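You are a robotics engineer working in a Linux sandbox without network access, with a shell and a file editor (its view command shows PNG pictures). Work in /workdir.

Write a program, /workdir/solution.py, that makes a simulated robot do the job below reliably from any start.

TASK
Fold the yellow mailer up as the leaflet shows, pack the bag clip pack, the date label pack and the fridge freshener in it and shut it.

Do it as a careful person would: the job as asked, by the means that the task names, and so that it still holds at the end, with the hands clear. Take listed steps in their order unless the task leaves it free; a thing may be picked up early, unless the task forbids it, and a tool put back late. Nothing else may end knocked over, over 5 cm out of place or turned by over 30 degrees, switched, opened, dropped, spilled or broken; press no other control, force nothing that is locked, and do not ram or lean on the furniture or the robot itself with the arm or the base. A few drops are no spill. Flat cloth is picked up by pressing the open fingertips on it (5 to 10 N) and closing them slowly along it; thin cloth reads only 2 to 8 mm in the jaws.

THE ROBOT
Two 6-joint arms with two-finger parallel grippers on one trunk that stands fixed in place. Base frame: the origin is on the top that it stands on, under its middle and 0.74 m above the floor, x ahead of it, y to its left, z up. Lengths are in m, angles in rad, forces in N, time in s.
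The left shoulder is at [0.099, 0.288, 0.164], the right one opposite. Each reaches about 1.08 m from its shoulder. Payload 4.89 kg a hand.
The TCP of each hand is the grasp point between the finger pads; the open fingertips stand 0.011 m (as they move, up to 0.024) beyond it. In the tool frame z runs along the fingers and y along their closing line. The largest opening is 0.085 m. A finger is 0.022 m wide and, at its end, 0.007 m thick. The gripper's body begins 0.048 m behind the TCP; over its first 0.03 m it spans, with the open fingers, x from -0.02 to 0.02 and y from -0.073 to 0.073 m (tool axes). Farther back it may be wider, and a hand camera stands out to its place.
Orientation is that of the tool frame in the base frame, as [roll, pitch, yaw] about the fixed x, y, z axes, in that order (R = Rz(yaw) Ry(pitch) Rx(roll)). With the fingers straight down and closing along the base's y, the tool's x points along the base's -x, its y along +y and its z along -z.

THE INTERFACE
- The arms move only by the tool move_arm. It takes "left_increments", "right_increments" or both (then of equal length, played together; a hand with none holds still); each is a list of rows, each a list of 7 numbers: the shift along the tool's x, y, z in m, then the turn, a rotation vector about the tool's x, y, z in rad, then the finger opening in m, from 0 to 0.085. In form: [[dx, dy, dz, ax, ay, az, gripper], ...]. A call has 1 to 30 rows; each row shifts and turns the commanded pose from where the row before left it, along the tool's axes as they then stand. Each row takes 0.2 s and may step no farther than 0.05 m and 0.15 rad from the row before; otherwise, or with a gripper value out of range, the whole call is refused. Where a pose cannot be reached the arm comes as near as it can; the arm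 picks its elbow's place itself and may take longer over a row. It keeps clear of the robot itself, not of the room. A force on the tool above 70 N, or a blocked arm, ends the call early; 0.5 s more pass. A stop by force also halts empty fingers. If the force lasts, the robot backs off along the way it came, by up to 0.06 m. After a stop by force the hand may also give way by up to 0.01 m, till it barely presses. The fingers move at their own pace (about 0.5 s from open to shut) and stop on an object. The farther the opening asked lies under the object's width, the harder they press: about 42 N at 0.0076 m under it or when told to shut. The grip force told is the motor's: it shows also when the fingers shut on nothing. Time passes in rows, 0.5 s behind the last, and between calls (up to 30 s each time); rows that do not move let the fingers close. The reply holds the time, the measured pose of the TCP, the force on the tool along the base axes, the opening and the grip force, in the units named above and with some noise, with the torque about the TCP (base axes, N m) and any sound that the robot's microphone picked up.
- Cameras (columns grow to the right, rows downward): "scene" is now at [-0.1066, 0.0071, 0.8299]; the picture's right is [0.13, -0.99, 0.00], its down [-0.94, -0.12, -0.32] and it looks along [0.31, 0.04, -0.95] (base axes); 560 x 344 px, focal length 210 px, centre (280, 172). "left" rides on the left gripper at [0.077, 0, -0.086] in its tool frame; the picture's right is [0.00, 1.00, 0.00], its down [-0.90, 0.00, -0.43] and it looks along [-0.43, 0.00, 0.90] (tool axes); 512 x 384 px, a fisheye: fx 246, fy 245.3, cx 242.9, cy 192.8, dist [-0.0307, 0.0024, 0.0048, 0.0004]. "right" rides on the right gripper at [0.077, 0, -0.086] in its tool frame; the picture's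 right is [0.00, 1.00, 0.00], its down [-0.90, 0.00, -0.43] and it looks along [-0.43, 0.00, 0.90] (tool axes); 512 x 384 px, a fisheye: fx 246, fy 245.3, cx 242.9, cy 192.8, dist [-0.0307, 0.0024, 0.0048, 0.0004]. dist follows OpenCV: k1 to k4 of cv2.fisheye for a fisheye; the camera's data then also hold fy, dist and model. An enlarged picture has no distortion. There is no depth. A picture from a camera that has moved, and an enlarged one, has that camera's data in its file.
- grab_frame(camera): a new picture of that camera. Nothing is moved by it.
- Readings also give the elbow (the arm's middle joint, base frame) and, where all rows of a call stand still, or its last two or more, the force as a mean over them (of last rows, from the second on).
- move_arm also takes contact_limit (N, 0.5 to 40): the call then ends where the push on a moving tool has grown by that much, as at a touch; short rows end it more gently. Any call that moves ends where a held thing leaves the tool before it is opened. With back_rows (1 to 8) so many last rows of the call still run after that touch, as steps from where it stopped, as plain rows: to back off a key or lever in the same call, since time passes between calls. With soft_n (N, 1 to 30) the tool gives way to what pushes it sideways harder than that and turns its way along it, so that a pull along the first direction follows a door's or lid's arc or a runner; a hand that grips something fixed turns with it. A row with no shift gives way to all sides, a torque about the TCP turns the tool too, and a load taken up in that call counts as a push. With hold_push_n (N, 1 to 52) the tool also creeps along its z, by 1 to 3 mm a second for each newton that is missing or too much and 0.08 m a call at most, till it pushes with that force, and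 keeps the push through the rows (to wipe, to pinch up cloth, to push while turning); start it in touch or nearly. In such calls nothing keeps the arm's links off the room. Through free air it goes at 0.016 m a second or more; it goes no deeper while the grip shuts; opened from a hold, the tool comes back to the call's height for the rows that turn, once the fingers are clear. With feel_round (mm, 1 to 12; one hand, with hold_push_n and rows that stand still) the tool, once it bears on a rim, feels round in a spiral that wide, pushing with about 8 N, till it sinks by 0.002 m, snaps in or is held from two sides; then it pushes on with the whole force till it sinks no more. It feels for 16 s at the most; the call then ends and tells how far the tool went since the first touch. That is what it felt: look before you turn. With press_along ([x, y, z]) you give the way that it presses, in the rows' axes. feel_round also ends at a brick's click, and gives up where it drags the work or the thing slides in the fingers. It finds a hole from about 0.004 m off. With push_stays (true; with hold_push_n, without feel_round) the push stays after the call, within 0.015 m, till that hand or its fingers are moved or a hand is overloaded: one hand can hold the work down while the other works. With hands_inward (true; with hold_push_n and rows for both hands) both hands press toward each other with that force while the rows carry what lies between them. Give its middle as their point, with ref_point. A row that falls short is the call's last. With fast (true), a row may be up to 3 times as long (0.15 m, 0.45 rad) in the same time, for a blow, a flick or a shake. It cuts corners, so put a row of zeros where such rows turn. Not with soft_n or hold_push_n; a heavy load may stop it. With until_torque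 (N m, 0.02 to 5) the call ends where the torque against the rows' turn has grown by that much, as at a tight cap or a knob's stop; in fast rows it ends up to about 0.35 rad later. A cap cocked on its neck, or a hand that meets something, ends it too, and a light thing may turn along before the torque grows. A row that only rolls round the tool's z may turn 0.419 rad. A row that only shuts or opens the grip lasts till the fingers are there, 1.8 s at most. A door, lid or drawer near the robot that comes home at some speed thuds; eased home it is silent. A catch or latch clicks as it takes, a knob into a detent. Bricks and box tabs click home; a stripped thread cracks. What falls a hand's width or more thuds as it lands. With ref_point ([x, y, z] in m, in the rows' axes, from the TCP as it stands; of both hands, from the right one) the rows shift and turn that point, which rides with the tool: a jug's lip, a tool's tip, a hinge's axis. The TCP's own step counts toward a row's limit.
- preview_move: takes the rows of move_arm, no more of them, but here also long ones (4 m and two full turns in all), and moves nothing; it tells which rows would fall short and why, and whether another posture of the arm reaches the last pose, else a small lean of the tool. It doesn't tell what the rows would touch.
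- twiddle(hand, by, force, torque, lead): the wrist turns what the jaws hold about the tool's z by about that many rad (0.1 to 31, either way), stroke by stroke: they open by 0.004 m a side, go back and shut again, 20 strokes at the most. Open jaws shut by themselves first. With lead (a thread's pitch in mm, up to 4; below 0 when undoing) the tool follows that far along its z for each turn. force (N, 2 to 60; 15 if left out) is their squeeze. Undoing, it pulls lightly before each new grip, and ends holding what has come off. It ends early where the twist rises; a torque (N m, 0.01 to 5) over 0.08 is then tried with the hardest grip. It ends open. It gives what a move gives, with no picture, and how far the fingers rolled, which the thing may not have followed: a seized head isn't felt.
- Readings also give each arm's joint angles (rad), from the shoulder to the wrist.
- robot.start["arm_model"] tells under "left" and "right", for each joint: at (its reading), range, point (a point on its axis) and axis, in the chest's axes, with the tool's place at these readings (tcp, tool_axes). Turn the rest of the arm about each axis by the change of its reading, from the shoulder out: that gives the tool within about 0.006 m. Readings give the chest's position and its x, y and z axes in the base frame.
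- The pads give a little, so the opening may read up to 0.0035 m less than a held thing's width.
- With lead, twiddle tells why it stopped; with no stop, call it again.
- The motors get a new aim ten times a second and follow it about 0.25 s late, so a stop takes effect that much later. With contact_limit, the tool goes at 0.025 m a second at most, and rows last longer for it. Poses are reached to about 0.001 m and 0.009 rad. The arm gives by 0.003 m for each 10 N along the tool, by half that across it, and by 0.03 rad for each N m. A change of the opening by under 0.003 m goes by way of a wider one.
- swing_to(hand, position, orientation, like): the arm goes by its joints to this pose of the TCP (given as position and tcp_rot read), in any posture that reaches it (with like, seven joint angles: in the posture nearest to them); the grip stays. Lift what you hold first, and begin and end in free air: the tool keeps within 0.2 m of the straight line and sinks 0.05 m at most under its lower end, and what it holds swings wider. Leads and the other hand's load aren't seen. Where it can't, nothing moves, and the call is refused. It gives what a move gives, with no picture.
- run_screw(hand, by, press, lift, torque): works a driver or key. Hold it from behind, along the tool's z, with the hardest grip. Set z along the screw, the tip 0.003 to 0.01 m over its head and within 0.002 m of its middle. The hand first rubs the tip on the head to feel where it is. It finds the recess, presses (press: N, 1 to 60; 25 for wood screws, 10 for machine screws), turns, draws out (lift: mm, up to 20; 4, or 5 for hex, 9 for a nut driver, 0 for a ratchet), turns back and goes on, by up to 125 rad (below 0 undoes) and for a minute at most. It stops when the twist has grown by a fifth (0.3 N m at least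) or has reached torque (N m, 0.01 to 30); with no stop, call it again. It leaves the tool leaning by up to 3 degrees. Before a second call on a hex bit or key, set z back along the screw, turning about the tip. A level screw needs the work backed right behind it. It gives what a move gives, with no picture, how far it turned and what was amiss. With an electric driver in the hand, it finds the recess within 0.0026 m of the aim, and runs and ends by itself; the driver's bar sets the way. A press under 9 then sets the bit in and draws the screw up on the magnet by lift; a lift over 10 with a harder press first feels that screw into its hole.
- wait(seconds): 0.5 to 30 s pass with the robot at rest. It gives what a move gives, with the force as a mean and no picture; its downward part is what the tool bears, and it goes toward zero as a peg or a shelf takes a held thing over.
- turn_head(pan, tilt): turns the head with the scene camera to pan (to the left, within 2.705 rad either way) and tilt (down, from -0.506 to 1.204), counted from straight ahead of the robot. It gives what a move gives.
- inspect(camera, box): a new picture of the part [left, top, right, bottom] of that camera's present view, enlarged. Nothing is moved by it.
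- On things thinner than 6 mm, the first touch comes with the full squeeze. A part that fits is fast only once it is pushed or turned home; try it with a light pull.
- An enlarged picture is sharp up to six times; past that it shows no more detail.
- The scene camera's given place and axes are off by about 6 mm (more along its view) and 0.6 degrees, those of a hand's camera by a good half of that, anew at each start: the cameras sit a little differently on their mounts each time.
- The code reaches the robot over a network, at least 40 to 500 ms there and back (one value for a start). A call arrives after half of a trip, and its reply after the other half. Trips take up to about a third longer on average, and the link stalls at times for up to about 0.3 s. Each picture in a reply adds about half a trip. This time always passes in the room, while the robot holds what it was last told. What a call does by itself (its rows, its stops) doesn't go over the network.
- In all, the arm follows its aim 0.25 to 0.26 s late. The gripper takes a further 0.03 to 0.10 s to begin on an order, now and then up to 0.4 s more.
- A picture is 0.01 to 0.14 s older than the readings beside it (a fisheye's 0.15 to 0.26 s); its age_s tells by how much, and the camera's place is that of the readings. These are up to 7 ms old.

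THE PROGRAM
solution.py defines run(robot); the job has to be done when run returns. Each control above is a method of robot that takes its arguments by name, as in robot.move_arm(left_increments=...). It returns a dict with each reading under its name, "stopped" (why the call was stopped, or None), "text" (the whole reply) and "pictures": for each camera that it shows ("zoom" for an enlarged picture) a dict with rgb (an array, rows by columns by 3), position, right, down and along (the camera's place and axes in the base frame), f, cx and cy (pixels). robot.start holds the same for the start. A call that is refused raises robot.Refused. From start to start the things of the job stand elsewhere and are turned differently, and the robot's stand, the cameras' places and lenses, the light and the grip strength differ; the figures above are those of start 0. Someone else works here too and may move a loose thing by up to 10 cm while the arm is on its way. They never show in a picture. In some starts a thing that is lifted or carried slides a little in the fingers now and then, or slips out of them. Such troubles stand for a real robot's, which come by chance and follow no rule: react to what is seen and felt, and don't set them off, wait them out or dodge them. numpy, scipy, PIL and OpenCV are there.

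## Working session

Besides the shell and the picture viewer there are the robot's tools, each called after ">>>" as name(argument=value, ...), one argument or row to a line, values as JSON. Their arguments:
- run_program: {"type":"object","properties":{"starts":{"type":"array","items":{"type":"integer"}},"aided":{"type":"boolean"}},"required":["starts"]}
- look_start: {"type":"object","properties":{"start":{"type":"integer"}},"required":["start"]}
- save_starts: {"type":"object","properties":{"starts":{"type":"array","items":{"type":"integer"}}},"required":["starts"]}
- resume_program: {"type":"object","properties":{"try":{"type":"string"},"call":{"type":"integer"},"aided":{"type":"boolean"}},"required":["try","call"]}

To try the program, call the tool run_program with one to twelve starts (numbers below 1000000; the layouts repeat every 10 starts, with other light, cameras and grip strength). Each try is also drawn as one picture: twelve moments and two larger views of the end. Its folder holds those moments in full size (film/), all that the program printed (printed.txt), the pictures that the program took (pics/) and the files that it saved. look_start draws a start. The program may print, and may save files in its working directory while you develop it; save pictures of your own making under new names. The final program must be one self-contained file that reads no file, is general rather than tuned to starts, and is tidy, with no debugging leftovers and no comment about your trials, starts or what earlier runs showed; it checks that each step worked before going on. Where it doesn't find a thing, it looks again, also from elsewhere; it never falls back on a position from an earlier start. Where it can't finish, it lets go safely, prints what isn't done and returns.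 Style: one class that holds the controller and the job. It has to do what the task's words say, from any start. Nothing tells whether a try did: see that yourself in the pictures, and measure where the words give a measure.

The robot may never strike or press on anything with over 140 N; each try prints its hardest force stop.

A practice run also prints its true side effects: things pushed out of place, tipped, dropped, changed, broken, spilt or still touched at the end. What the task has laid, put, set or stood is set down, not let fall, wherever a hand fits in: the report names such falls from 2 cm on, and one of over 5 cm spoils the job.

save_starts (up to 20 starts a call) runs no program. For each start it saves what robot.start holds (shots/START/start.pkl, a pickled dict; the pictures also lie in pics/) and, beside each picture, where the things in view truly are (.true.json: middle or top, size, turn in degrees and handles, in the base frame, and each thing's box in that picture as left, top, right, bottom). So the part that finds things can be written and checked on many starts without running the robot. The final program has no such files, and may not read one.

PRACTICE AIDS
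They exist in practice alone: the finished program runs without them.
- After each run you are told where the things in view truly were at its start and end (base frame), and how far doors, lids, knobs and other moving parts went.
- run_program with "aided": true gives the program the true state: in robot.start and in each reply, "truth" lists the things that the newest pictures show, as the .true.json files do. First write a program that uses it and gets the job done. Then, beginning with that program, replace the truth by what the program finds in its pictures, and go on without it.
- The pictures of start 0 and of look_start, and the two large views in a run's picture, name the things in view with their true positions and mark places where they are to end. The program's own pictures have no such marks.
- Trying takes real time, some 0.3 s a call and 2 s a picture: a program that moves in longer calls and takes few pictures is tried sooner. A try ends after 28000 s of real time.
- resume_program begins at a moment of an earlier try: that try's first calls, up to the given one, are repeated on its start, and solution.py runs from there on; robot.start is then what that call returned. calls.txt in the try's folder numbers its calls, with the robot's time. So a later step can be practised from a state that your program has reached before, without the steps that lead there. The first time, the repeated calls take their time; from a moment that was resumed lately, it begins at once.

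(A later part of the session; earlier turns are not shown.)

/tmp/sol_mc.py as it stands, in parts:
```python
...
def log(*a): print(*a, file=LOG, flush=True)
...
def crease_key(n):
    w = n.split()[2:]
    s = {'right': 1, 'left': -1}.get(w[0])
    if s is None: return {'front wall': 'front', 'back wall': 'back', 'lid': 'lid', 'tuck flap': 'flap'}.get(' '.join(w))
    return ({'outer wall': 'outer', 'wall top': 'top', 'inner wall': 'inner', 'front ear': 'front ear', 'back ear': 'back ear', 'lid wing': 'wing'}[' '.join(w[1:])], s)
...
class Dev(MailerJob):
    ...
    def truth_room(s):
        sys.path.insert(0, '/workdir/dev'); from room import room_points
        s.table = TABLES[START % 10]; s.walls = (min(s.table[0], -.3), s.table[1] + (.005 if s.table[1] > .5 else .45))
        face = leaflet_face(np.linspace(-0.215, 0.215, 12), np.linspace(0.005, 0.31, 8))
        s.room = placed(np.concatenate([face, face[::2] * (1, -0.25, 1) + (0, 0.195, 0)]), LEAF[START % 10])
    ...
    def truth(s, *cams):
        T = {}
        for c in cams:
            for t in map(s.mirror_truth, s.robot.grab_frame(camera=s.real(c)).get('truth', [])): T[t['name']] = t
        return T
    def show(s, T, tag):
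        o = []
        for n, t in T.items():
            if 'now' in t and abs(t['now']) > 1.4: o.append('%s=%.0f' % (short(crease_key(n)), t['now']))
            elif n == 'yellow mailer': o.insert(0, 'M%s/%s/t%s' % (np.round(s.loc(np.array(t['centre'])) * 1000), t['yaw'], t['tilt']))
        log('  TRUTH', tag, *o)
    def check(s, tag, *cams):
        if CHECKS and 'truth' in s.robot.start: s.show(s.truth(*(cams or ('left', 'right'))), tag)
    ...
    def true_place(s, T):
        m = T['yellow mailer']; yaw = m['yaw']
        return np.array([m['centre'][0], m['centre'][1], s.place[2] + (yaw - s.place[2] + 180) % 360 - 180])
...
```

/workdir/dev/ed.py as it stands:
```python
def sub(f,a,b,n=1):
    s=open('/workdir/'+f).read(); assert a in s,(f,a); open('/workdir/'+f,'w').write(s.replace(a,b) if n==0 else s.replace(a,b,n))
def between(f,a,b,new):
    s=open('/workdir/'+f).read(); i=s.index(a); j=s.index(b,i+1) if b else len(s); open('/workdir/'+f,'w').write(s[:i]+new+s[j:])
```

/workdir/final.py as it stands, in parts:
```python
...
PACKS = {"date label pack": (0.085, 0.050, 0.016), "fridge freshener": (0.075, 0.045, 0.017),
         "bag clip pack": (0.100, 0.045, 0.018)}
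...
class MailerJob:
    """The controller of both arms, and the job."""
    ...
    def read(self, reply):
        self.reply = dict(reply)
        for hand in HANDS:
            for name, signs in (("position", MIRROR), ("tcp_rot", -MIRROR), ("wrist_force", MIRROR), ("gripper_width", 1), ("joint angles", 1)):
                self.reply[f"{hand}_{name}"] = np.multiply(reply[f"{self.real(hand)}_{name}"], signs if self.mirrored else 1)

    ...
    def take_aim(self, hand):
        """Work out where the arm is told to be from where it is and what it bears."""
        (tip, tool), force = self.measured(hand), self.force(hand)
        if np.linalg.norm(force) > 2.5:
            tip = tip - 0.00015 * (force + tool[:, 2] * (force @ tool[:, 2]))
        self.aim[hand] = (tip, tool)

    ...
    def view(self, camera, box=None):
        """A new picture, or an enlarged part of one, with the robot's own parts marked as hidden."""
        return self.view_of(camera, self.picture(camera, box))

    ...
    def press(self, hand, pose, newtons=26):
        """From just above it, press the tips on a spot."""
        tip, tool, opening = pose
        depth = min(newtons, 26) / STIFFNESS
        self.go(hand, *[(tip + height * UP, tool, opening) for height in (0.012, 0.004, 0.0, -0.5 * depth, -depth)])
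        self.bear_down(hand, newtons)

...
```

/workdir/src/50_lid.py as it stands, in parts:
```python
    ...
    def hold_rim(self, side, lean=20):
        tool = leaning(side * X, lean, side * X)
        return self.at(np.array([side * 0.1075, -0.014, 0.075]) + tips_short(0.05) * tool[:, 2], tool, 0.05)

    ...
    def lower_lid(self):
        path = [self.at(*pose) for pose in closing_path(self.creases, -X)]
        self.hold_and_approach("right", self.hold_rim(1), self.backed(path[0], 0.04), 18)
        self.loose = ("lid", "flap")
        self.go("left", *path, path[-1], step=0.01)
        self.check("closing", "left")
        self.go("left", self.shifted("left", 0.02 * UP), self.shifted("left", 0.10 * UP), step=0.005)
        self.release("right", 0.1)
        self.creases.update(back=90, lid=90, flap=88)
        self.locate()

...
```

```bash
cd /workdir && cat src/05_paths.py && cat dev/t1.py && cat dev/t0.py && cat dev/mk.sh dev/fin.sh && ls src && tail -60 runs/101_start98797/log.txt
```

```text
def on_panel(hinge, out, angle, radius, tool):
    """The tips touching the underside of a panel that has been raised by angle from the way out."""
    a = np.radians(angle)
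    along, under = np.cos(a) * out + np.sin(a) * UP, np.sin(a) * out - np.cos(a) * UP
    return tip_on(hinge + CARD / 2 * (UP + under) + radius * along, under, tool)


def on_wall(hinge, out, angle, tool):
    """The tips pushing a wall over. They slide toward its crease, so that their friction keeps the blank from moving."""
    a = np.radians(angle)
    along, under = np.cos(a) * out + np.sin(a) * UP, np.sin(a) * out - np.cos(a) * UP
    radius = np.interp(angle, (65, 124, 160), (0.063, 0.056, 0.048))
    return hinge + CARD / 2 * (UP + under) + radius * along + PAD[0] * abs(under @ tool[:, 0]) * under


def on_edge(hinge, out, angle, length, tool, overlap=0.0):
    """The side of the fingers against the free edge of a panel, with the tips reaching past it by overlap."""
    a = np.radians(angle)
    along, under = np.cos(a) * out + np.sin(a) * UP, np.sin(a) * out - np.cos(a) * UP
    across = unit(out - tool[:, 2] * (out @ tool[:, 2]))
    width = sum(half * abs(across @ tool[:, i]) for i, half in enumerate(PAD))
    return hinge + CARD / 2 * (UP + under) + length * along + width * across + overlap * tool[:, 2]


def pad_at(point, out, tool, opening):
    """The open hand with the end of its outer finger's pad at a point."""
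    across = np.sign(tool[:, 1] @ out) * tool[:, 1]
    return point - opening / 2 * across + tips_short(opening) * tool[:, 2], tool, opening


def pad_on_edge(hinge, out, angle, length, tool, opening=SCOOP_OPENING, overlap=0.0):
    """The open hand with the pad of its outer finger against the free edge of a panel."""
    a = np.radians(angle)
    along, under = np.cos(a) * out + np.sin(a) * UP, np.sin(a) * out - np.cos(a) * UP
    return pad_at(hinge + CARD / 2 * (UP + under) + length * along + overlap * tool[:, 2], out, tool, opening)


def roll_path(side, start):
    """The open hand stands a side wall up with its inner finger and rolls the inner wall over, up to the ears."""
    out, path = side * X, []
    tool = leaning(out, 15, -Y)
    for angle in np.append(np.arange(start, 85, 10), 90):
        a = np.radians(angle)
        touch = HALF_X * out + 0.122 * (np.cos(a) * out + np.sin(a) * UP) + 0.013 * out
        path.append(pad_at(touch, -out, tool, 0.065))
    for angle in np.arange(15, 121, 15):
        a, lean = np.radians(angle), np.interp(angle, (100, 150), (15, 0))
        crease = HALF_X * out + (WALL + CARD / 2) * UP + (INNER - WALL_TOP) * (np.cos(a / 2) * UP - np.sin(a / 2) * out)
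        face = np.cos(a) * out + np.sin(a) * UP
        touch = crease + 0.045 * (np.cos(a) * UP - np.sin(a) * out) + CARD / 2 * face
        touch += out * np.interp(angle, (15, 60, 90, 105), (0.012, 0.0075, 0.004, 0))
        apart = (HALF_X + 0.003 - touch @ out) / np.cos(np.radians(lean)) if angle > 90 else 0.065
        path.append(pad_at(touch, -out, turn(X, 18 * angle / 120) @ leaning(out, lean, -Y), apart))
    return path


def reroll_path(side, start):
    """The outer finger stands a rolled side wall that has sprung back up again; only then the inner one bears on it."""
    out, path = side * X, []
    tool = turn(X, 12) @ leaning(out, 24, -Y)
    for angle in np.linspace(start, 90, 10):
        a = np.radians(angle)
        apart = CARD / 2 + 0.014 * np.sin(np.radians(max(0, 66 - angle)))
        touch = (HALF_X + 0.061 * np.cos(a) + apart * np.sin(a)) * out + (0.061 * np.sin(a) - apart * np.cos(a)) * UP
        path.append(pad_at(touch, out, tool, np.interp(angle, (68, 90), (0.085, 0.058))))
    return path + roll_path(side, 80)[-2:]


def ear_path(side, end, wall_angle, top):
    """Round an ear of the front (end -1) or back (end 1) wall, pushing it low down and near its tip."""
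    path, height, tilt = [], 0.021, np.radians(wall_angle)
    for angle in np.linspace(-25, top, 25):
        a = np.radians(angle)
        along, normal = np.array([side * np.cos(a), -end * np.sin(a), 0]), np.array([side * np.sin(a), end * np.cos(a), 0])
        swing = np.interp(angle, (-25, 30, 125), (-3, 8, -35)) if end > 0 else np.clip(angle - 110, -10, 5)
        toward = heading(swing) * (side, 1, 1)
        tool = leaning(toward, 46, toward) if end > 0 else leaning(toward, 35, heading(swing - np.interp(angle, (-10, 80), (0, 90))) * (side, 1, 1))
        point = np.array([side * EAR, end * (HALF_Y + height / np.tan(tilt)), 0]) + 0.037 * along + CARD / 2 * normal
        tip = tip_on(point, normal, tool)
        path.append((np.array([tip[0], tip[1], 0.015]), tool))
    return [(path[0][0] + 0.028 * end * Y, path[0][1])] + path


def outer_face(creases, panel, x, y):
    """A point of the flat blank on the outer face of a panel, that face's normal, and where the blank's y now points."""
    rotation, shift = panel_frames((0, 0, 0), creases)[panel]
    return rotation @ (x, y, -CARD / 2) + shift, -rotation[:, 2], rotation[:, 1]


def lid_rise(creases):
    return 180 - creases["back"] - creases["lid"]


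def with_rise(creases, rise):
    return {**creases, "lid": 180 - creases["back"] - rise}


def wing_path(side, creases, top):
    """Round a wing of the standing lid till it lies nearly on the lid. The tips push it low down, so that the lid gives little."""
    path, behind = [], outer_face(creases, "lid", 0, LID)[1]
    for angle in np.linspace(-22, top, 26):
        radius, gives = np.interp(angle, (30, 100), (0.051, 0.044)), np.interp(angle, (0, 20, 50, 80, 110, 170), (0, 0.01, 0.016, 0.01, 0, -0.01))
        point, normal, along = outer_face({**creases, ("wing", side): angle}, ("wing", side), side * (WING + radius), LID + 0.042)
        tool = axes(-along - np.interp(angle, (0, 60), (0.4, 0.55)) * normal, -Y)
        path.append((tip_on(point - gives * behind, normal, tool), tool))
    return path


def flap_path(creases, camera):
    """The tuck flap between the fingers, turned forward about its crease while the lid leans back."""
    path = []
    for angle, back in np.linspace((max(0, creases["flap"]), 0), (105, 16), 16):
        point, normal, along = outer_face({**creases, "flap": angle, "lid": creases["lid"] - back}, "flap", 0, FLAP + 0.03)
        path.append((point - CARD / 2 * normal, axes(-along, camera)))
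    return path


def closing_path(creases, camera):
    """The front finger of the open hand brings the lid down by its flap and tucks that in; the rear one presses it home.

    The rear tip keeps sliding toward the flap: a drag the other way would curl it.
    """
    path, opening, start = [], 0.044, lid_rise(creases)
    for rise in [*np.arange(start, 58, -3), *range(56, -3, -2)]:
        shape = with_rise({**creases, "back": np.interp(rise, (70, 105), (90, creases["back"])),
                           "flap": np.interp(rise, (56, min(start, 85)), (119, creases["flap"] + 8))}, rise)
        tool = leaning(Y, np.interp(rise, (0, 24, 32, 56, 110), (-12, -19, -19, -8, 40)), camera)
        if rise > 56:
            point, out = outer_face(shape, "flap", 0, FLAP + np.interp(rise, (56, 85), (0.041, 0.025)))[0], -Y
        else:
            point, out = outer_face(shape, "lid", 0, LID + np.interp(rise, (-2, 14, 28, 56), (0.096, 0.088, 0.07, 0.066)))[0], Y
        path.append(pad_at(point, out, tool, opening))
    return path


GUARD, CHECKS, UNTIL = False, True, 99
def setup(j):
    j.truth_room()
    j.overview = j.view('scene')
    T = j.truth('scene', 'left', 'right')
    j.place = np.array([0.2105, 0.008, -90.0])
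    if 'yellow mailer' in T: j.place = j.true_place(T)
    j.creases.update(front=89, back=85, lid=-8, flap=50)
    for s in (1, -1):
        j.creases.update({('outer', s): 90, ('top', s): 82, ('inner', s): 98, ('front ear', s): 89, ('back ear', s): 90, ('wing', s): 87})
    for n, t in T.items():
        if 'now' in t: j.creases[crease_key(n)] = t['now']
    j.locked = [1, -1]; j.packed = list(PACKS)
    j.show(T, 'begin'); log(j.place)
def main(j):
    setup(j)
    j.creases['flap'] = 59
    path = [j.at(*pose) for pose in closing_path(j.creases, -X)]
    j.press('right', j.hold_rim(1), 18)
    for a, b in ((0, 12), (12, 16), (16, 20), (20, 24), (24, 28)):
        j.go('left', *path[a:b], step=0.01); j.check('close %d' % b, 'left', 'right')


GUARD, CHECKS, UNTIL = False, True, 99
def main(j):
    j.run(); log("END", j.reply["clock"])
cd /workdir && cat src/*.py dev/dbg.py dev/t1.py > solution.py && python3 -c "import ast;ast.parse(open('solution.py').read())"
cd /workdir && (cat src/*.py | grep -v '^ *self\.check(' | grep -v '^ *self\.note('; printf '\n\ndef run(robot):\n    MailerJob(robot).run()\n') > final.py && python3 -c "import ast;ast.parse(open('final.py').read())"
00_head.py
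05_paths.py
07_sight.py
10_motion.py
15_look.py
20_packs.py
30_fold.py
40_sides.py
50_lid.py
60_job.py
  TRUTH begin M[0. 0. 2.]/-90.0/t0 Rtop=80 flap=49 Rwin=89 Rinn=99 Rout=90 Rbe=90 lid=-7 front=90 Lwin=88 back=83 Ltop=82 Linn=97
[  0.21    0.007 -90.   ]
949.9 press r [105 -14  71] e [-1.  -0.   3.8] F [1 1 6] w50.9/2N  
950.7 bear_down r [106 -14  71] e [-1.  -0.2  6.9] F [ 0  0 16] w51.5/4N  
954.5 main l [ -2  13 168] e [-2.4  0.8  4. ] F [ 0 -1  4] w45.4 H[ 0  0 17] 
  TRUTH close 12 M[0. 0. 2.]/-90.0/t0 Rtop=80 flap=72 Rwin=89 Rout=90 Rinn=99 lid=27 Rbe=90 Lwin=88 front=90 back=87 Ltop=82 Linn=97 Lout=90
956.0 main l [ -2  -4 142] e [-1.7 -2.7  5.3] F [ 0 -3  5] w45.4/3N H[ 0  0 16] 
  TRUTH close 16 M[0. 0. 2.]/-90.0/t0 Rtop=80 Rwin=89 flap=94 Rout=90 Rinn=99 lid=41 Lwin=88 front=90 Ltop=82 back=88 Linn=97 Lout=90
957.8 main l [ -1  -8 126] e [-1.5 -1.5  5.5] F [-1 -3  4] w45.4/2N H[ 0  0 15] 
  TRUTH close 20 M[0. 0. 2.]/-90.0/t0 Rtop=80 Rwin=89 flap=109 lid=48 Rout=90 Rinn=99 Lwin=88 front=90 Ltop=82 back=88 Linn=97 Lout=90
959.9 main l [ -2 -16 117] e [-1.9 -1.9  3.5] F [ 0 -2  2] w44.4 H[ 1 -1 16] 
  TRUTH close 24 M[0. 1. 2.]/-90.0/t0 Rwin=89 flap=109 Rtop=80 lid=48 Rout=90 Rinn=99 Lwin=88 front=90 Ltop=82 back=89 Linn=97 Lout=90
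961.5 main l [ -2 -20 109] e [-2.2  0.   3.5] F [1 0 2] w45.1/4N H[ 0  0 15] 
  TRUTH close 28 M[0. 1. 2.]/-90.0/t0 Rwin=89 flap=108 Rtop=80 lid=53 Rout=90 Rinn=99 front=90 Lwin=88 Ltop=82 back=90 Linn=97 Lfe=90
```

```bash
cd /workdir && for r in 098 099 100; do echo == $r; grep -v TRUTH runs/${r}_start98797/log.txt | tail -30; done; cat runs/101_start98797/calls.txt | tail -15; sed -n 595,606p runs/097_start98797/calls.txt; grep -n "def press\b" -A28 src/*.py; grep -n "def hold_and_approach" -A22 src/*.py; grep -n "def bear_down" -A14 src/*.py
```

```text
== 098
== 099
[  0.21    0.007 -90.   ]
start vs hand [-0.      0.115   0.2183] [-0.0001  0.1129  0.2145]
950.0 press r [105 -14  71] e [-1.2 -0.   3.8] F [1 0 7] w50.6  
950.8 bear_down r [105 -14  71] e [-1.1 -0.2  6.7] F [ 0  0 14] w51.2/3N  
951.5 bear_down r [105 -14  71] e [-1.2 -0.3  7.8] F [ 0 -1 16] w51.6/3N  
953.6 main l [ -1  72 190] e [-1.3  0.1  1.8] F [0 0 0] w44.7 H[ 0  0 17] 
955.2 main l [ -1  44 187] e [-0.8  0.9  1.2] F [1 1 0] w44.7 H[ 0 -2 16] 
956.9 main l [  0  11 167] e [ 0.4 -0.1  0.6] F [ 1 -1  2] w45.1 H[ 0 -1 16] 
958.5 main l [  0  -3 138] e [ 0.2 -0.8  0.3] F [ 1 -2  5] w45.8/2N H[ 0 -2 17] 
960.8 main l [  1  -6 120] e [ 1.   0.8 -0.8] F [-1 -1  4] w46.4/4N H[ 1 -1 16] 
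962.3 main l [  1 -14 114] e [ 1.  -0.5  0.1] F [3 0 3] w44.1/3N H[ 0  0 16] 
963.9 main l [  1 -21 105] e [ 0.9 -0.5 -0.5] F [2 0 3] w44.1/4N H[-1 -1 16] 
966.5 bear_down r [105 -14  71] e [-0.1 -0.2  3.8] F [-1  0 11] w51.2/3N H[-1  1  2] 
967.3 bear_down r [105 -14  70] e [-0.1 -0.1  5.1] F [ 0 -2 15] w51.2/3N  
   (going on)
968.0 main l [  1 -27  99] e [1.1 1.2 0.2] F [2 0 3] w44.1 H[ 1 -2 15] 
968.0 main l [  1 -27  99] e [1.1 1.2 0.2] F [2 0 3] w44.1 H[ 1 -2 15] 
969.6 main l [  0 -42  93] e [-0.5 -0.   0.2] F [1 0 1] w44.1 H[ 0 -2 15] 
971.2 main l [  0 -53  84] e [-0.5 -0.3 -0.4] F [0 0 2] w44.1 H[ 0 -3 16] 
972.8 main l [  1 -59  72] e [ 0.9 -0.2 -0.3] F [1 1 1] w44.1 H[ 1 -2 15] 
973.9 main l [  0 -60  67] e [-0.1  0.1  0.3] F [0 0 2] w44.1 H[ 0 -2 15] 
979.1 main l [  1 -59 165] e [ 0.5  2.1 -1. ] F [0 0 0] w44.2 H[ 1 -3 15] 
== 100
[  0.21    0.007 -90.   ]
start vs hand [-0.      0.1119  0.2152] [0.0001 0.113  0.2145]
949.9 press r [106 -14  71] e [-0.9 -0.   3.6] F [1 1 6] w50.9/2N  
950.7 bear_down r [106 -14  71] e [-0.9 -0.3  6.9] F [ 0  0 16] w51.5/4N  
962.0 bear_down r [105 -15  70] e [-0.2  0.2  4.3] F [ 0  0 11] w51.4/2N H[ 0 -2  7] 
962.8 bear_down r [105 -15  70] e [-0.5  0.3  5.6] F [ 2 -3 16] w51.3/3N H[-2 -1  7] 
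   (going on)
964.6 bear_down r [105 -15  70] e [ 0.1 -0.3  4.3] F [ 1  0 12] w51.3/3N H[-1  0  7] 
965.3 bear_down r [105 -15  70] e [-0.1 -0.1  5.2] F [ 1 -1 16] w51.4/4N H[-1  0  6] 
   (going on)
967.2 main l [  0 -47 107] e [-0.1 13.5 40.8] F [1 1 9] w47.2/6N H[2 0 6] 7 (left hand): the force on the tool passed its limit at 74 N (the readings are from after the stop); the commanded pose is now the measured one
967.2 main l [  0 -47 107] e [-0.1 13.5 40.8] F [1 1 9] w47.2/6N H[2 0 6] 7 (left hand): the force on the tool passed i
967.2 main l [  0 -47 107] e [-0.1 13.5 40.8] F [1 1 9] w47.2/6N H[2 0 6] 7 (left hand): the force on the tool passed i
FAIL Failed('a move was stopped: stopped in row 7 (left hand): the force on the tool passed its limit at 74 N (the readings are from after the stop); the commanded pose is now the measured one') [('main', 2388), ('go', 804), ('go_both', 801)]
608 954.5 s move_arm
609 954.5 s grab_frame
610 954.6 s grab_frame
611 956.0 s move_arm
612 956.1 s grab_frame
613 956.2 s grab_frame
614 957.8 s move_arm
615 957.9 s grab_frame
616 958.0 s grab_frame
617 959.9 s move_arm
618 960.0 s grab_frame
619 960.1 s grab_frame
620 961.5 s move_arm
621 961.5 s grab_frame
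622 961.6 s grab_frame
595 938.9 s grab_frame
596 939.1 s grab_frame
597 943.4 s move_arm
598 947.4 s move_arm
599 947.5 s inspect
600 947.6 s grab_frame
601 947.8 s grab_frame
602 950.4 s move_arm
603 951.1 s move_arm
604 957.7 s move_arm
605 962.7 s move_arm
606 967.6 s move_arm
src/30_fold.py:9:    def press(self, hand, pose, newtons=26):
src/30_fold.py-10-        """From just above it, press the tips on a spot."""
src/30_fold.py-11-        tip, tool, opening = pose
src/30_fold.py-12-        depth = min(newtons, 26) / STIFFNESS
src/30_fold.py-13-        self.go(hand, *[(tip + height * UP, tool, opening) for height in (0.012, 0.004, 0.0, -0.5 * depth, -depth)])
src/30_fold.py-14-        self.bear_down(hand, newtons)
src/30_fold.py-15-
src/30_fold.py-16-    def bear_down(self, hand, newtons):
src/30_fold.py-17-        for _ in range(4):
src/30_fold.py-18-            missing = newtons - self.force(hand)[2]
src/30_fold.py-19-            if missing < 0.15 * newtons:
src/30_fold.py-20-                return
src/30_fold.py-21-            self.go(hand, self.shifted(hand, -UP * min(0.005, 1.1 * missing / STIFFNESS)))
src/30_fold.py-22-        if self.force(hand)[2] < 0.5 * newtons:
src/30_fold.py-23-            raise Failed(f"the {self.real(hand)} hand finds nothing to press on")
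src/30_fold.py-24-
src/30_fold.py-25-    def release(self, hand, rise=0.03):
src/30_fold.py-26-        """Lift the tips off; open ones have been spread by the push and so are told to open a little."""
src/30_fold.py-27-        opening = self.opening[hand] and min(0.085, self.reply[hand + "_gripper_width"] + 0.005)
src/30_fold.py-28-        tip, tool = self.measured(hand)
src/30_fold.py-29-        self.move({hand: [(tip + 0.002 * UP, tool, opening)]})
src/30_fold.py-30-        self.go(hand, self.shifted(hand, rise * UP))
src/30_fold.py-31-
src/30_fold.py-32-    def best_path(self, hand, options, other):
src/30_fold.py-33-        """Of several ways to do a step, given in the mailer's axes, the one with the most room."""
src/30_fold.py-34-        paths = [[self.at(*pose) for pose in path] for path in options]
src/30_fold.py-35-        return max(paths, key=lambda path: self.room_for(hand, path[::3] + path[-1:], self.arm(OTHER[hand], other)))
src/30_fold.py-36-
src/30_fold.py-37-    def hold_and_approach(self, holder, hold, start, newtons=26):
src/30_fold.py:37:    def hold_and_approach(self, holder, hold, start, newtons=26):
src/30_fold.py-38-        """Hold the mailer with one hand, with the other one ready to begin."""
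src/30_fold.py-39-        if self.force(holder)[2] > 10 and np.linalg.norm((self.measured(holder)[0] - hold[0])[:2]) < 0.012:
src/30_fold.py-40-            self.travel(OTHER[holder], start)
src/30_fold.py-41-            return self.bear_down(holder, newtons)
src/30_fold.py-42-        for hand in HANDS:
src/30_fold.py-43-            if self.force(hand)[2] > 5:
src/30_fold.py-44-                self.release(hand)
src/30_fold.py-45-        self.approach({holder: (hold[0] + 0.03 * UP, *hold[1:]), OTHER[holder]: start})
src/30_fold.py-46-        self.confirm()
src/30_fold.py-47-        self.press(holder, hold, newtons)
src/30_fold.py-48-
src/30_fold.py-49-    def follow(self, hand, path, **options):
src/30_fold.py-50-        self.go(hand, *[self.at(*pose) for pose in path], **options)
src/30_fold.py-51-
src/30_fold.py-52-    def draw_back(self):
src/30_fold.py-53-        """Let go of the card and take the hands up, the one last that holds it down."""
src/30_fold.py-54-        for hand in sorted(HANDS, key=lambda hand: self.force(hand)[2] > 5):
src/30_fold.py-55-            if self.carried == hand:
src/30_fold.py-56-                self.put_back(hand)
src/30_fold.py-57-            if self.opening[hand] < 0.02 and self.reply[hand + "_gripper_width"] > 0.0015:
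src/30_fold.py-58-                self.move({hand: [self.shifted(hand, 0, 0.045)]})
src/30_fold.py-59-            if self.force(hand)[2] > 5:
src/30_fold.py:16:    def bear_down(self, hand, newtons):
src/30_fold.py-17-        for _ in range(4):
src/30_fold.py-18-            missing = newtons - self.force(hand)[2]
src/30_fold.py-19-            if missing < 0.15 * newtons:
src/30_fold.py-20-                return
src/30_fold.py-21-            self.go(hand, self.shifted(hand, -UP * min(0.005, 1.1 * missing / STIFFNESS)))
src/30_fold.py-22-        if self.force(hand)[2] < 0.5 * newtons:
src/30_fold.py-23-            raise Failed(f"the {self.real(hand)} hand finds nothing to press on")
src/30_fold.py-24-
src/30_fold.py-25-    def release(self, hand, rise=0.03):
src/30_fold.py-26-        """Lift the tips off; open ones have been spread by the push and so are told to open a little."""
src/30_fold.py-27-        opening = self.opening[hand] and min(0.085, self.reply[hand + "_gripper_width"] + 0.005)
src/30_fold.py-28-        tip, tool = self.measured(hand)
src/30_fold.py-29-        self.move({hand: [(tip + 0.002 * UP, tool, opening)]})
src/30_fold.py-30-        self.go(hand, self.shifted(hand, rise * UP))grep: runs/098_start98797/log.txt: No such file or directory
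```

```bash
cd /workdir && cat dev/dbg.py
```

```text
import os, pickle, copy, sys, time
np.set_printoptions(precision=4, suppress=True, linewidth=200)
LOG = open('log.txt', 'w'); STATES = open('state.pkl', 'wb')
def log(*a): print(*a, file=LOG, flush=True)
START = int(os.path.basename(os.getcwd()).split('start')[-1].split('_')[0]) if 'start' in os.getcwd() else int(os.environ.get('START', 5))
TABLES = {0:(-.33,.39,-.62,.72),1:(-.38,.34,-.58,.77),2:(-.33,.39,-.63,.72),3:(-.33,.39,-.63,.72),4:(-.33,.39,-.63,.72),9:(-.38,.34,-.67,.68),
          5:(-.10,.61,-.72,.62),6:(-.10,.62,-.82,.53),7:(-.14,.58,-.87,.48),8:(-.10,.62,-.82,.53)}
LEAF={0:(-.06,.443,81),1:(-.073,.51,78),2:(-.072,.425,80.5),3:(-.055,.43,84),4:(-.075,.48,79.5),9:(-.068,.40,84),5:(.334,-.43,259),6:(.373,-.478,258),7:(.253,-.595,256),8:(.35,-.548,259.5)}
def crease_key(n):
    w = n.split()[2:]
    s = {'right': 1, 'left': -1}.get(w[0])
    if s is None: return {'front wall': 'front', 'back wall': 'back', 'lid': 'lid', 'tuck flap': 'flap'}.get(' '.join(w))
    return ({'outer wall': 'outer', 'wall top': 'top', 'inner wall': 'inner', 'front ear': 'front ear', 'back ear': 'back ear', 'lid wing': 'wing'}[' '.join(w[1:])], s)
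def short(k): return k if isinstance(k, str) else ('R' if k[1] > 0 else 'L') + ''.join(x[0] for x in k[0].split()) + ('' if ' ' in k[0] else k[0][1:3])
class Spy:
    def __init__(s, r): s.r = r; s.last = {}
    def __getattr__(s, n):
        f = getattr(s.r, n)
        if n not in ('grab_frame', 'inspect'): return f
        def g(**k): s.last = f(**k); return s.last
        return g
class Dev(MailerJob):
    KEEP = 'aim opening place creases packs room table'.split()
    verbose = True
    def __init__(s, robot):
        super().__init__(Spy(robot)); s.S = {}; s.n = 0
    def truth_room(s):
        sys.path.insert(0, '/workdir/dev'); from room import room_points
        s.table = TABLES[START % 10]; s.walls = (min(s.table[0], -.3), s.table[1] + (.005 if s.table[1] > .5 else .45))
        face = leaflet_face(np.linspace(-0.215, 0.215, 12), np.linspace(0.005, 0.31, 8))
        s.room = placed(np.concatenate([face, face[::2] * (1, -0.25, 1) + (0, 0.195, 0)]), LEAF[START % 10])
    def resume(s, run):
        S = {}; f = open('/workdir/runs/%s/state.pkl' % run, 'rb')
        try:
            while True: k, v = pickle.load(f); S[k] = v
        except EOFError: pass
        k = min(S, key=lambda t: abs(t - s.reply['clock']))
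        log('resumed', k, s.reply['clock']); s.__dict__.update(S[k]); s.read(s.robot.start); s.overview = s.view('scene')
    def save(s):
        pickle.dump((s.reply['clock'], s.state()), STATES); STATES.flush()
    def mark(s, name):
        s.save(); log('#### MARK', name, 'clock', s.reply['clock'])
    def loc(s, p): return turn(UP, -s.place[2]) @ (p - (s.place[0], s.place[1], 0))
    def move(s, paths, step=0.045, goes_on=3, **o):
        if goes_on < 3: log('   (going on)')
        r = super().move(paths, step, goes_on, **o)
        import traceback; caller = [f.name for f in traceback.extract_stack()[::-1] if f.name not in ('move', 'go', 'go_both', 'follow')][0]
        if s.verbose or r:
            for h, poses in paths.items():
                p, R = s.measured(h); M = turn(UP, -s.place[2])
                snd = [l for l in s.reply['text'].split('\n') if not l.startswith(('left', 'right', 'clock', 'chest', 'head', 'truth', 'stops so far', 'stopped'))]
                log('%.1f' % s.reply['clock'], caller, h[0], np.round(s.loc(p) * 1000).astype(int), 'e', np.round(M @ (p - poses[-1][0]) * 1000, 1), 'F', np.round(M @ s.force(h)).astype(int),
                    'w%.1f' % (s.reply[h + '_gripper_width'] * 1000) + ('/%.0fN' % s.reply[s.real(h) + '_grip_force'] if 1.5 < s.reply[s.real(h) + '_grip_force'] and s.reply[h + '_gripper_width'] > .0008 else ''), ('H%s' % np.round(M @ s.force(OTHER[h])).astype(int) if len(paths) == 1 and np.linalg.norm(s.force(OTHER[h])) > 2 else ''), (str(r)[15:300 if s.n < 1 else 60] if r else ''), *[x[:120] for x in snd], *([s.reply['text'].split('out of reach')[1][:220]] if r == 'out of reach' else []))
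        s.n += bool(r); s.save()
        return r
    def parking(s, name, free):
        r = super().parking(name, free); log('PARK', name, r); return r
    def drag_pack(s, name, free):
        a = s.packs[name].copy(); super().drag_pack(name, free); log('PARK drag', name, a, s.packs.get(name))
    def stroke(s, route):
        r = super().stroke(route); log('STROKE', s.place, len(r['left']), len(route), [(np.round(s.loc(p[0][0]) * 1000), p[0][1][0, 2].round(1)) for p in r.values()]); return r
    def plan(s, hand, pose):
        try: return super().plan(hand, pose)
        except Failed:
            scene = (max(pose[2], s.opening[hand]), s.arm(OTHER[hand]), s.obstacles())
            pickle.dump((hand, pose, s.state(), {k: v for k, v in s.reply.items() if k[:4] in ('left', 'righ')}), open('noway%d.pkl' % len(s.dead_ends), 'wb'))
            for p in (s.aim[hand], pose):
                q = joints_for(hand, *p[:2]); log('  NOWAY', hand, p[0].round(3), p[1][:, 2].round(2), 'q', None if q is None else q.round(2), (s.clearances(hand, q, *scene) * 1000).round(), 'other', s.aim[OTHER[hand]][0].round(2))
            raise
    frozen = False
    def take_aim(s, h):
        if not s.frozen: super().take_aim(h)
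    def note(s, *a):
        import traceback; log('  note', *a, [f.name for f in traceback.extract_tb(a[-1].__traceback__)][1:] if isinstance(a[-1], Exception) else '')
    def truth(s, *cams):
        T = {}
        for c in cams:
            for t in map(s.mirror_truth, s.robot.grab_frame(camera=s.real(c)).get('truth', [])): T[t['name']] = t
        return T
    def show(s, T, tag):
        o = []
        for n, t in T.items():
            if 'now' in t and abs(t['now']) > 1.4: o.append('%s=%.0f' % (short(crease_key(n)), t['now']))
            elif n == 'yellow mailer': o.insert(0, 'M%s/%s/t%s' % (np.round(s.loc(np.array(t['centre'])) * 1000), t['yaw'], t['tilt']))
        log('  TRUTH', tag, *o)
    def check(s, tag, *cams):
        if CHECKS and 'truth' in s.robot.start: s.show(s.truth(*(cams or ('left', 'right'))), tag)
    T = {}; shots = []; count = 0
    def mirror_truth(s, t):
        if not s.mirrored: return t
        t = dict(t); t['name'] = t['name'].replace('left', '@').replace('right', 'left').replace('@', 'right')
        if 'centre' in t: t['centre'] = t['centre'] * MIRROR
        if 'yaw' in t: t['yaw'] = round((-t['yaw']) % 360 - 180, 1)
        return t
    def picture(s, camera, box):
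        pic = super().picture(camera, box)
        for t in map(s.mirror_truth, s.robot.last.get('truth', [])): Dev.T[t['name']] = t
        Dev.shots.append((camera, {**pic, 'rgb': cv2.imencode('.png', pic['rgb'])[1]}, {k: v for k, v in s.reply.items() if k[:4] in ('left', 'righ')}, dict(s.opening), box))
        return pic
    def state(s): return copy.deepcopy({k: v for k, v in s.__dict__.items() if k not in ('robot', 'reply', 'S', 'n', 'random', 'overview', 'verbose', 'look_around')})
    def record(s, kind, f, *a):
        outer = (Dev.T, Dev.shots); Dev.T, Dev.shots = {}, []; before = s.state(); Dev.count += 1; number = Dev.count; t = time.process_time()
        try: return f(*a)
        finally:
            os.makedirs('looks', exist_ok=True)
            pickle.dump(dict(kind=kind, args=a, before=before, after=s.state(), shots=Dev.shots, truth=Dev.T, clock=s.reply['clock']), open('looks/%03d_%s.pkl' % (number, kind), 'wb'))
            s.report(kind, number, a, before, time.process_time() - t)
    def true_place(s, T):
        m = T['yellow mailer']; yaw = m['yaw']
        return np.array([m['centre'][0], m['centre'][1], s.place[2] + (yaw - s.place[2] + 180) % 360 - 180])
    def report(s, kind, number, a, before, cpu):
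        T = Dev.T; o = []
        if kind in ('locate', 'calibrate', 'confirm') and 'yellow mailer' in T:
            e = (s.place - s.true_place(T)) * (1000, 1000, 1); o.append('err %s' % e.round(1))
            bad = {crease_key(n): t['now'] for n, t in T.items() if 'now' in t and abs(t['now'] - s.creases[crease_key(n)]) > 2.5}
            o += ['%s%+.0f' % (short(k), s.creases[k] - v) for k, v in bad.items()]
            if GUARD and kind == 'locate':
                if np.abs(e / ((3.5, 3.5, 2) if s.calibrated else (10, 10, 3))).max() > 1: s.place = s.true_place(T); o.append('OVERRIDE place')
                for k, v in bad.items():
                    if abs(v - s.creases[k]) > 6: s.creases[k] = v; o.append('OVERRIDE ' + short(k))
        if kind in ('survey', 'find_packs', 'look_at_pack'):
            for n in PACKS if kind != 'look_at_pack' else a[1:]:
                if n in T and n in s.packs: e = s.packs[n] - (*T[n]['centre'][:2], T[n]['yaw']); o.append('%s %s' % (n[:3], np.round([e[0] * 1000, e[1] * 1000, (e[2] + 90) % 180 - 90], 1)))
                elif n not in s.packed: o.append(n[:3] + (' ?' if n in s.packs else ' NOT FOUND'))
        if kind == 'survey': o += [np.round(s.table, 2), np.round(s.walls, 2), s.room[:1]]
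        if kind == 'calibrate': o += [(c, np.round(m * (1000, 1000, 1000, 1, 1, 1), 1)) for c, m in s.mounts.items()]
        log('  LOOK', number, kind, 'clock', s.reply['clock'], 'pics', len(Dev.shots), 'cpu %.0f' % cpu, *s.last, *o); s.last = ()
        if kind == 'locate':
            if T: s.show(T, 'locate')
            else: log('  SEEN', s.place, *['%s=%.0f' % (short(k), v) for k, v in s.creases.items() if abs(v) > 1.4])
        s.save()
    last = ()
    def fit(s, *a):
        r = super().fit(*a); s.last = ['share %.2f' % r.share] + ['%s~%.1f' % (short(k), r.spread[k]) for k in s.loose]; return r
    def locate(s, trust=0.07): return s.record('locate', super().locate, trust)
    def confirm(s): return s.record('confirm', super().confirm)
    def calibrate(s): return s.record('calibrate', super().calibrate)
    def find_packs(s): return s.record('find_packs', super().find_packs)
    def look_at_pack(s, *a): return s.record('look_at_pack', super().look_at_pack, *a)
    def spot_packs(s, views, names):
        r = super().spot_packs(views, names)
        log('  spot', len(views), [(n[:3], s.packs[n].round(3), match(views, pack_template(n), s.packs[n][None])[0].round(1)) for n in names if n in s.packs]); return r
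    def find_leaflet(s, views):
        r = super().find_leaflet(views); log('  leaflet', r); return r
    def allow_for_walls(s, far):
        pickle.dump(dict(shots=Dev.shots, truth=Dev.T, far=far), open('survey.pkl', 'wb')); super().allow_for_walls(far); log('  WALLS', np.round(s.table, 2), np.round(s.walls, 2), far, s.room.mean(0) if len(s.room) else None)
    stage = 0
    def persist(s, stage, *a):
        Dev.called = getattr(Dev, 'called', -1) + 1
        if Dev.called < s.stage: return
        if Dev.called > UNTIL: raise SystemExit
        s.stage = Dev.called; s.mark('%d %s %s' % (Dev.called, stage.__name__, a))
        return super().persist(stage, *a)
    def seed(s):
        s.truth_room()
        d = pickle.load(open('/workdir/dev/layouts.pkl', 'rb'))[START % 10]
        s.place = np.array(d['yellow mailer']); s.packs = {n: np.array(d.get(n, (.195, .426, 0))) for n in PACKS}
        if s.room[:, 1].sum() > 0:
            s.mirrored = True; s.room = s.room * MIRROR; s.table = (*s.table[:2], -s.table[3], -s.table[2]); s.begin(s.robot.now)
            s.place = s.place * (1, -1, -1) - (0, 0, 180); s.packs = {n: p * (1, -1, -1) for n, p in s.packs.items()}


def run(robot):
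    j = Dev(robot)
    try: main(j)
    except SystemExit: log('STOPPED AS ASKED')
    except Exception as e:
        import traceback; log('FAIL', repr(e), [(f.name, f.lineno) for f in traceback.extract_tb(e.__traceback__)][1:]); print('FAIL', repr(e))
```

```bash
cd /workdir && ls runs/097_start76595 && cat runs/097_start76595/printed.txt | tail -20; grep -v "move_arm$\|grab_frame$\|inspect$" runs/097_start76595/calls.txt | head; tail -3 runs/097_start76595/calls.txt; cat runs/097_start120999/printed.txt | tail; grep -v "move_arm$\|grab_frame$\|inspect$" runs/097_start120999/calls.txt | head; tail -3 runs/097_start120999/calls.txt
cat > dev/e1.py <<'EOF'
exec(open('ed.py').read()) if __import__('os').path.exists('ed.py') else None
EOF
ls dev | head -80
```

```text
calls.txt
film
film.png
pics
printed.txt
solution.py
The mailer is folded, packed and shut.
1 1.2 s turn_head
527 978.2 s grab_frame
528 983.5 s move_arm
529 987.9 s move_arm
The mailer is folded, packed and shut.
1 1.1 s turn_head
9 7.2 s wait
10 8.2 s turn_head
586 983.5 s grab_frame
587 989.0 s move_arm
588 993.2 s move_arm
__pycache__
a.py
ana1.py
base.py
cam.py
cn.sh
dbg.py
dr.sh
dry.py
e1.py
ed.py
ends.py
ev.py
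f10.py
f11.py
f12.py
f13.py
f14.py
f15.py
f16.py
f17.py
f18.py
f19.py
f20.py
f21.py
f22.py
f23.py
f24.py
f25.py
f26.py
f27.py
f28.py
f29.py
f3.py
f30.py
f31.py
f4.py
f5.py
f6.py
f7.py
f8.py
f9.py
feas.py
feas2.py
fin.sh
kin.py
last.sh
layouts.pkl
lg.sh
lib.py
mc.py
mc.sh
mk.sh
mont.py
probe_pts.pkl
room.py
rp.py
sq.sh
su.sh
t0.py
t1.py
tab.py
tr.py
v0.py
v1.py
v2.py
v3.py
w1.py
```

```bash
cd /workdir && cat dev/ed.py && cat > dev/e1.py <<'EOF'
from ed import *
sub('src/50_lid.py', '''        self.go("left", *path, path[-1], step=0.01)
        self.check("closing", "left")
''', '''        # At each halt the aim is taken anew, for the flap has only a few millimetres to spare behind the front wall.
        for first in range(0, len(path), 4):
            self.go("left", *path[first:first + 4], step=0.01)
            self.take_aim("left")
        self.go("left", path[-1])
        self.check("closing", "left")
''')
EOF
(cd dev && python3 e1.py) && cat > dev/t1.py <<'EOF'


GUARD, CHECKS, UNTIL = False, True, 99
def setup(j):
    j.truth_room()
    j.overview = j.view('scene')
    T = j.truth('scene', 'left', 'right')
    j.place = np.array([0.2105, 0.008, -90.0])
    if 'yellow mailer' in T: j.place = j.true_place(T)
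    j.creases.update(front=89, back=85, lid=-8, flap=50)
    for s in (1, -1):
        j.creases.update({('outer', s): 90, ('top', s): 82, ('inner', s): 98, ('front ear', s): 89, ('back ear', s): 90, ('wing', s): 87})
    for n, t in T.items():
        if 'now' in t: j.creases[crease_key(n)] = t['now']
    j.locked = [1, -1]; j.packed = list(PACKS)
    j.show(T, 'begin'); log(j.place)
def main(j):
    setup(j)
    j.creases['flap'] = 59
    j.calibrated = True
    j.press('right', j.hold_rim(1), 18)
    go = j.go
    def spy(hand, *p, **o):
        go(hand, *p, **o)
        if hand == 'left': j.check('piece', 'left')
    j.go = spy
    j.lower_lid()
EOF
sh dev/mk.sh
```

```text
def sub(f,a,b,n=1):
    s=open('/workdir/'+f).read(); assert a in s,(f,a); open('/workdir/'+f,'w').write(s.replace(a,b) if n==0 else s.replace(a,b,n))
def between(f,a,b,new):
    s=open('/workdir/'+f).read(); i=s.index(a); j=s.index(b,i+1) if b else len(s); open('/workdir/'+f,'w').write(s[:i]+new+s[j:])
```

>>> resume_program(
  try="097_start98797",
  call=601,
  aided=true,
)

```text
start 98797: the program ran to its end; ended at 952 s after 7 calls; force stops 0; side effects: kit box right roll is still touched; picture: runs/102_start98797/film.png
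truly, at the start (base frame, m): yellow mailer middle [0.038, -0.175, 0.002], turned -93.0 degrees; bag clip pack middle [0.198, 0.066, 0.009], turned -108.0 degrees; yellow mailer inside top [0.042, -0.175, 0.003], turned -93.0 degrees; date label pack middle [0.177, 0.257, 0.008], turned 135.0 degrees; fridge freshener middle [-0.013, -0.657, 0.009], turned -106.0 degrees; mailer leaflet middle [0.343, -0.623, 0.133], turned -104.0 degrees; yellow mailer tuck flap middle [0.309, -0.191, 0.002], turned to -0.0 degrees (shut 90.0, open 0.0); yellow mailer right lid wing middle [0.214, -0.305, 0.002], turned to 0.0 degrees (shut 90.0, open 0.0); yellow mailer left lid wing middle [0.228, -0.067, 0.002], turned to 0.0 degrees (shut 90.0, open 0.0); yellow mailer lid middle [0.222, -0.186, 0.002], turned to -0.0 degrees (shut 90.0, open 0.0); yellow mailer right back ear middle [0.122, -0.305, 0.002], turned to 0.0 degrees (shut 90.0, open 0.0); yellow mailer left back ear middle [0.137, -0.055, 0.002], turned to 0.0 degrees (shut 90.0, open 0.0)
truly, at the end (base frame, m): yellow mailer middle [0.21, 0.007, 0.002], turned -90.0 degrees; bag clip pack middle [0.216, 0.009, 0.045], turned -90.0 degrees; date label pack middle [0.216, 0.008, 0.011], turned -180.0 degrees; fridge freshener middle [0.216, 0.008, 0.028], turned 0.0 degrees; yellow mailer right wall top middle [0.211, -0.093, 0.075], turned to 80.3 degrees (shut 90.0, open 0.0); yellow mailer right outer wall middle [0.211, -0.096, 0.038], turned to 89.7 degrees (shut 90.0, open 0.0); yellow mailer right inner wall middle [0.211, -0.089, 0.04], turned to 99.1 degrees (shut 90.0, open 0.0); yellow mailer tuck flap middle [0.283, 0.008, 0.208], turned to 48.8 degrees (shut 90.0, open 0.0); yellow mailer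 right back ear middle [0.247, -0.093, 0.039], turned to 89.5 degrees (shut 90.0, open 0.0); yellow mailer right lid wing middle [0.263, -0.085, 0.133], turned to 88.8 degrees (shut 90.0, open 0.0); yellow mailer lid middle [0.289, 0.008, 0.127], turned to -7.3 degrees (shut 90.0, open 0.0); yellow mailer front wall middle [0.154, 0.007, 0.038], turned to 89.8 degrees (shut 90.0, open 0.0); yellow mailer back wall middle [0.271, 0.008, 0.038], turned to 83.3 degrees (shut 90.0, open 0.0); yellow mailer left lid wing middle [0.262, 0.1, 0.133], turned to 88.5 degrees (shut 90.0, open 0.0); yellow mailer left wall top middle [0.21, 0.108, 0.075], turned to 82.4 degrees (shut 90.0, open 0.0); yellow mailer left inner wall middle [0.21, 0.104, 0.04], turned to 97.0 degrees (shut 90.0, open 0.0)
truly, parts that move: yellow mailer tuck flap turns from 90 (shut) to 0 (open) degrees: -0 at the start, -0 to 48.9 on the way, 48.8 at the end; yellow mailer right lid wing turns from 90 (shut) to 0 (open) degrees: 0 at the start, 0 to 88.8 on the way, 88.8 at the end; yellow mailer left lid wing turns from 90 (shut) to 0 (open) degrees: 0 at the start, 0 to 88.5 on the way, 88.5 at the end; yellow mailer lid turns from 90 (shut) to 0 (open) degrees: -0 at the start, -7.3 to -0 on the way, -7.3 at the end; yellow mailer right back ear turns from 90 (shut) to 0 (open) degrees: 0 at the start, 0 to 89.5 on the way, 89.5 at the end; yellow mailer left back ear turns from 90 (shut) to 0 (open) degrees: 0 at the start, 0 to 0 on the way, 0 at the end; yellow mailer right wall top turns from 90 (shut) to 0 (open) degrees: 80.3 at the start, 80.3 to 80.3 on the way, 80.3 at the end; yellow mailer right inner wall turns from 90 (shut) to 0 (open) degrees: 99.1 at the start, 99.1 to 99.1 on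 the way, 99.1 at the end
FAIL AttributeError("Can't get local object 'main.<locals>.spy'")
```

```bash
cd /workdir && cut -c1-150 runs/102_start98797/log.txt
```

```text
  TRUTH begin M[0. 0. 2.]/-90.0/t0 Rtop=80 flap=49 Rwin=89 Rinn=99 Rout=90 Rbe=90 lid=-7 front=90 Lwin=88 back=83 Ltop=82 Linn=97
[  0.21    0.007 -90.   ]
949.9 press r [106 -14  71] e [-0.9 -0.   3.6] F [1 1 6] w50.9/2N  
950.7 bear_down r [106 -14  71] e [-0.9 -0.3  6.9] F [ 0  0 16] w51.5/4N  
952.1 spy l [  0 112 215] e [-0.1 -0.1  0.2] F [0 0 0] w44.9 H[ 0  0 16] 
FAIL AttributeError("Can't get local object 'main.<locals>.spy'") [('main', 2396), ('lower_lid', 2075), ('hold_and_approach', 1580), ('travel', 949), 
```

```bash
cd /workdir && python3 - <<'EOF'
s=open('dev/t1.py').read()
i=s.index('    go = j.go'); 
s=s[:i]+'''    def spy(s, hand, *p, **o):
        MailerJob.go(s, hand, *p, **o)
        if hand == 'left': s.check('piece', 'left')
    Dev.go = spy
    j.lower_lid()
'''
open('dev/t1.py','w').write(s)
EOF
sh dev/mk.sh
```

```text
(no output)
```

>>> resume_program(
  try="097_start98797",
  call=601,
  aided=true,
)

```text
start 98797: the program ran to its end; ended at 983 s after 45 calls; force stops 0; side effects: none; picture: runs/103_start98797/film.png
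truly, at the start (base frame, m): yellow mailer middle [0.038, -0.175, 0.002], turned -93.0 degrees; bag clip pack middle [0.198, 0.066, 0.009], turned -108.0 degrees; yellow mailer inside top [0.042, -0.175, 0.003], turned -93.0 degrees; date label pack middle [0.177, 0.257, 0.008], turned 135.0 degrees; fridge freshener middle [-0.013, -0.657, 0.009], turned -106.0 degrees; mailer leaflet middle [0.343, -0.623, 0.133], turned -104.0 degrees; yellow mailer tuck flap middle [0.309, -0.191, 0.002], turned to -0.0 degrees (shut 90.0, open 0.0); yellow mailer right lid wing middle [0.214, -0.305, 0.002], turned to 0.0 degrees (shut 90.0, open 0.0); yellow mailer left lid wing middle [0.228, -0.067, 0.002], turned to 0.0 degrees (shut 90.0, open 0.0); yellow mailer lid middle [0.222, -0.186, 0.002], turned to -0.0 degrees (shut 90.0, open 0.0); yellow mailer right back ear middle [0.122, -0.305, 0.002], turned to 0.0 degrees (shut 90.0, open 0.0); yellow mailer left back ear middle [0.137, -0.055, 0.002], turned to 0.0 degrees (shut 90.0, open 0.0)
truly, at the end (base frame, m): yellow mailer middle [0.211, 0.008, 0.002], turned -90.0 degrees; yellow mailer right wall top middle [0.212, -0.092, 0.075], turned to 80.1 degrees (shut 90.0, open 0.0); yellow mailer lid middle [0.212, 0.008, 0.073], turned to 90.2 degrees (shut 90.0, open 0.0); yellow mailer tuck flap middle [0.157, 0.008, 0.039], turned to 89.1 degrees (shut 90.0, open 0.0); yellow mailer front wall middle [0.151, 0.008, 0.038], turned to 83.1 degrees (shut 90.0, open 0.0); yellow mailer right lid wing middle [0.213, -0.084, 0.046], turned to 89.2 degrees (shut 90.0, open 0.0); yellow mailer right front ear middle [0.176, -0.092, 0.039], turned to 89.5 degrees (shut 90.0, open 0.0); yellow mailer right inner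 wall middle [0.212, -0.088, 0.04], turned to 99.2 degrees (shut 90.0, open 0.0); yellow mailer right outer wall middle [0.212, -0.096, 0.038], turned to 89.7 degrees (shut 90.0, open 0.0); yellow mailer left wall top middle [0.211, 0.108, 0.075], turned to 81.3 degrees (shut 90.0, open 0.0); yellow mailer left front ear middle [0.175, 0.108, 0.039], turned to 89.6 degrees (shut 90.0, open 0.0); yellow mailer left lid wing middle [0.212, 0.1, 0.046], turned to 89.2 degrees (shut 90.0, open 0.0); yellow mailer left inner wall middle [0.211, 0.104, 0.04], turned to 98.0 degrees (shut 90.0, open 0.0); yellow mailer back wall middle [0.267, 0.008, 0.038], turned to 91.0 degrees (shut 90.0, open 0.0); yellow mailer left outer wall middle [0.211, 0.111, 0.038], turned to 89.7 degrees (shut 90.0, open 0.0)
truly, parts that move: yellow mailer tuck flap turns from 90 (shut) to 0 (open) degrees: -0 at the start, -0 to 107.8 on the way, 89.1 at the end; yellow mailer right lid wing turns from 90 (shut) to 0 (open) degrees: 0 at the start, 0 to 89.2 on the way, 89.2 at the end; yellow mailer left lid wing turns from 90 (shut) to 0 (open) degrees: 0 at the start, 0 to 89.2 on the way, 89.2 at the end; yellow mailer lid turns from 90 (shut) to 0 (open) degrees: -0 at the start, -7.3 to 90.3 on the way, 90.2 at the end; yellow mailer right back ear turns from 90 (shut) to 0 (open) degrees: 0 at the start, 0 to 90 on the way, 89.5 at the end; yellow mailer left back ear turns from 90 (shut) to 0 (open) degrees: 0 at the start, 0 to 89.5 on the way, 89.5 at the end; yellow mailer right wall top turns from 90 (shut) to 0 (open) degrees: 80.3 at the start, 80.1 to 80.3 on the way, 80.1 at the end; yellow mailer right inner wall turns from 90 (shut) to 0 (open) degrees: 99.1 at the start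, 99.1 to 99.2 on the way, 99.2 at the end
```

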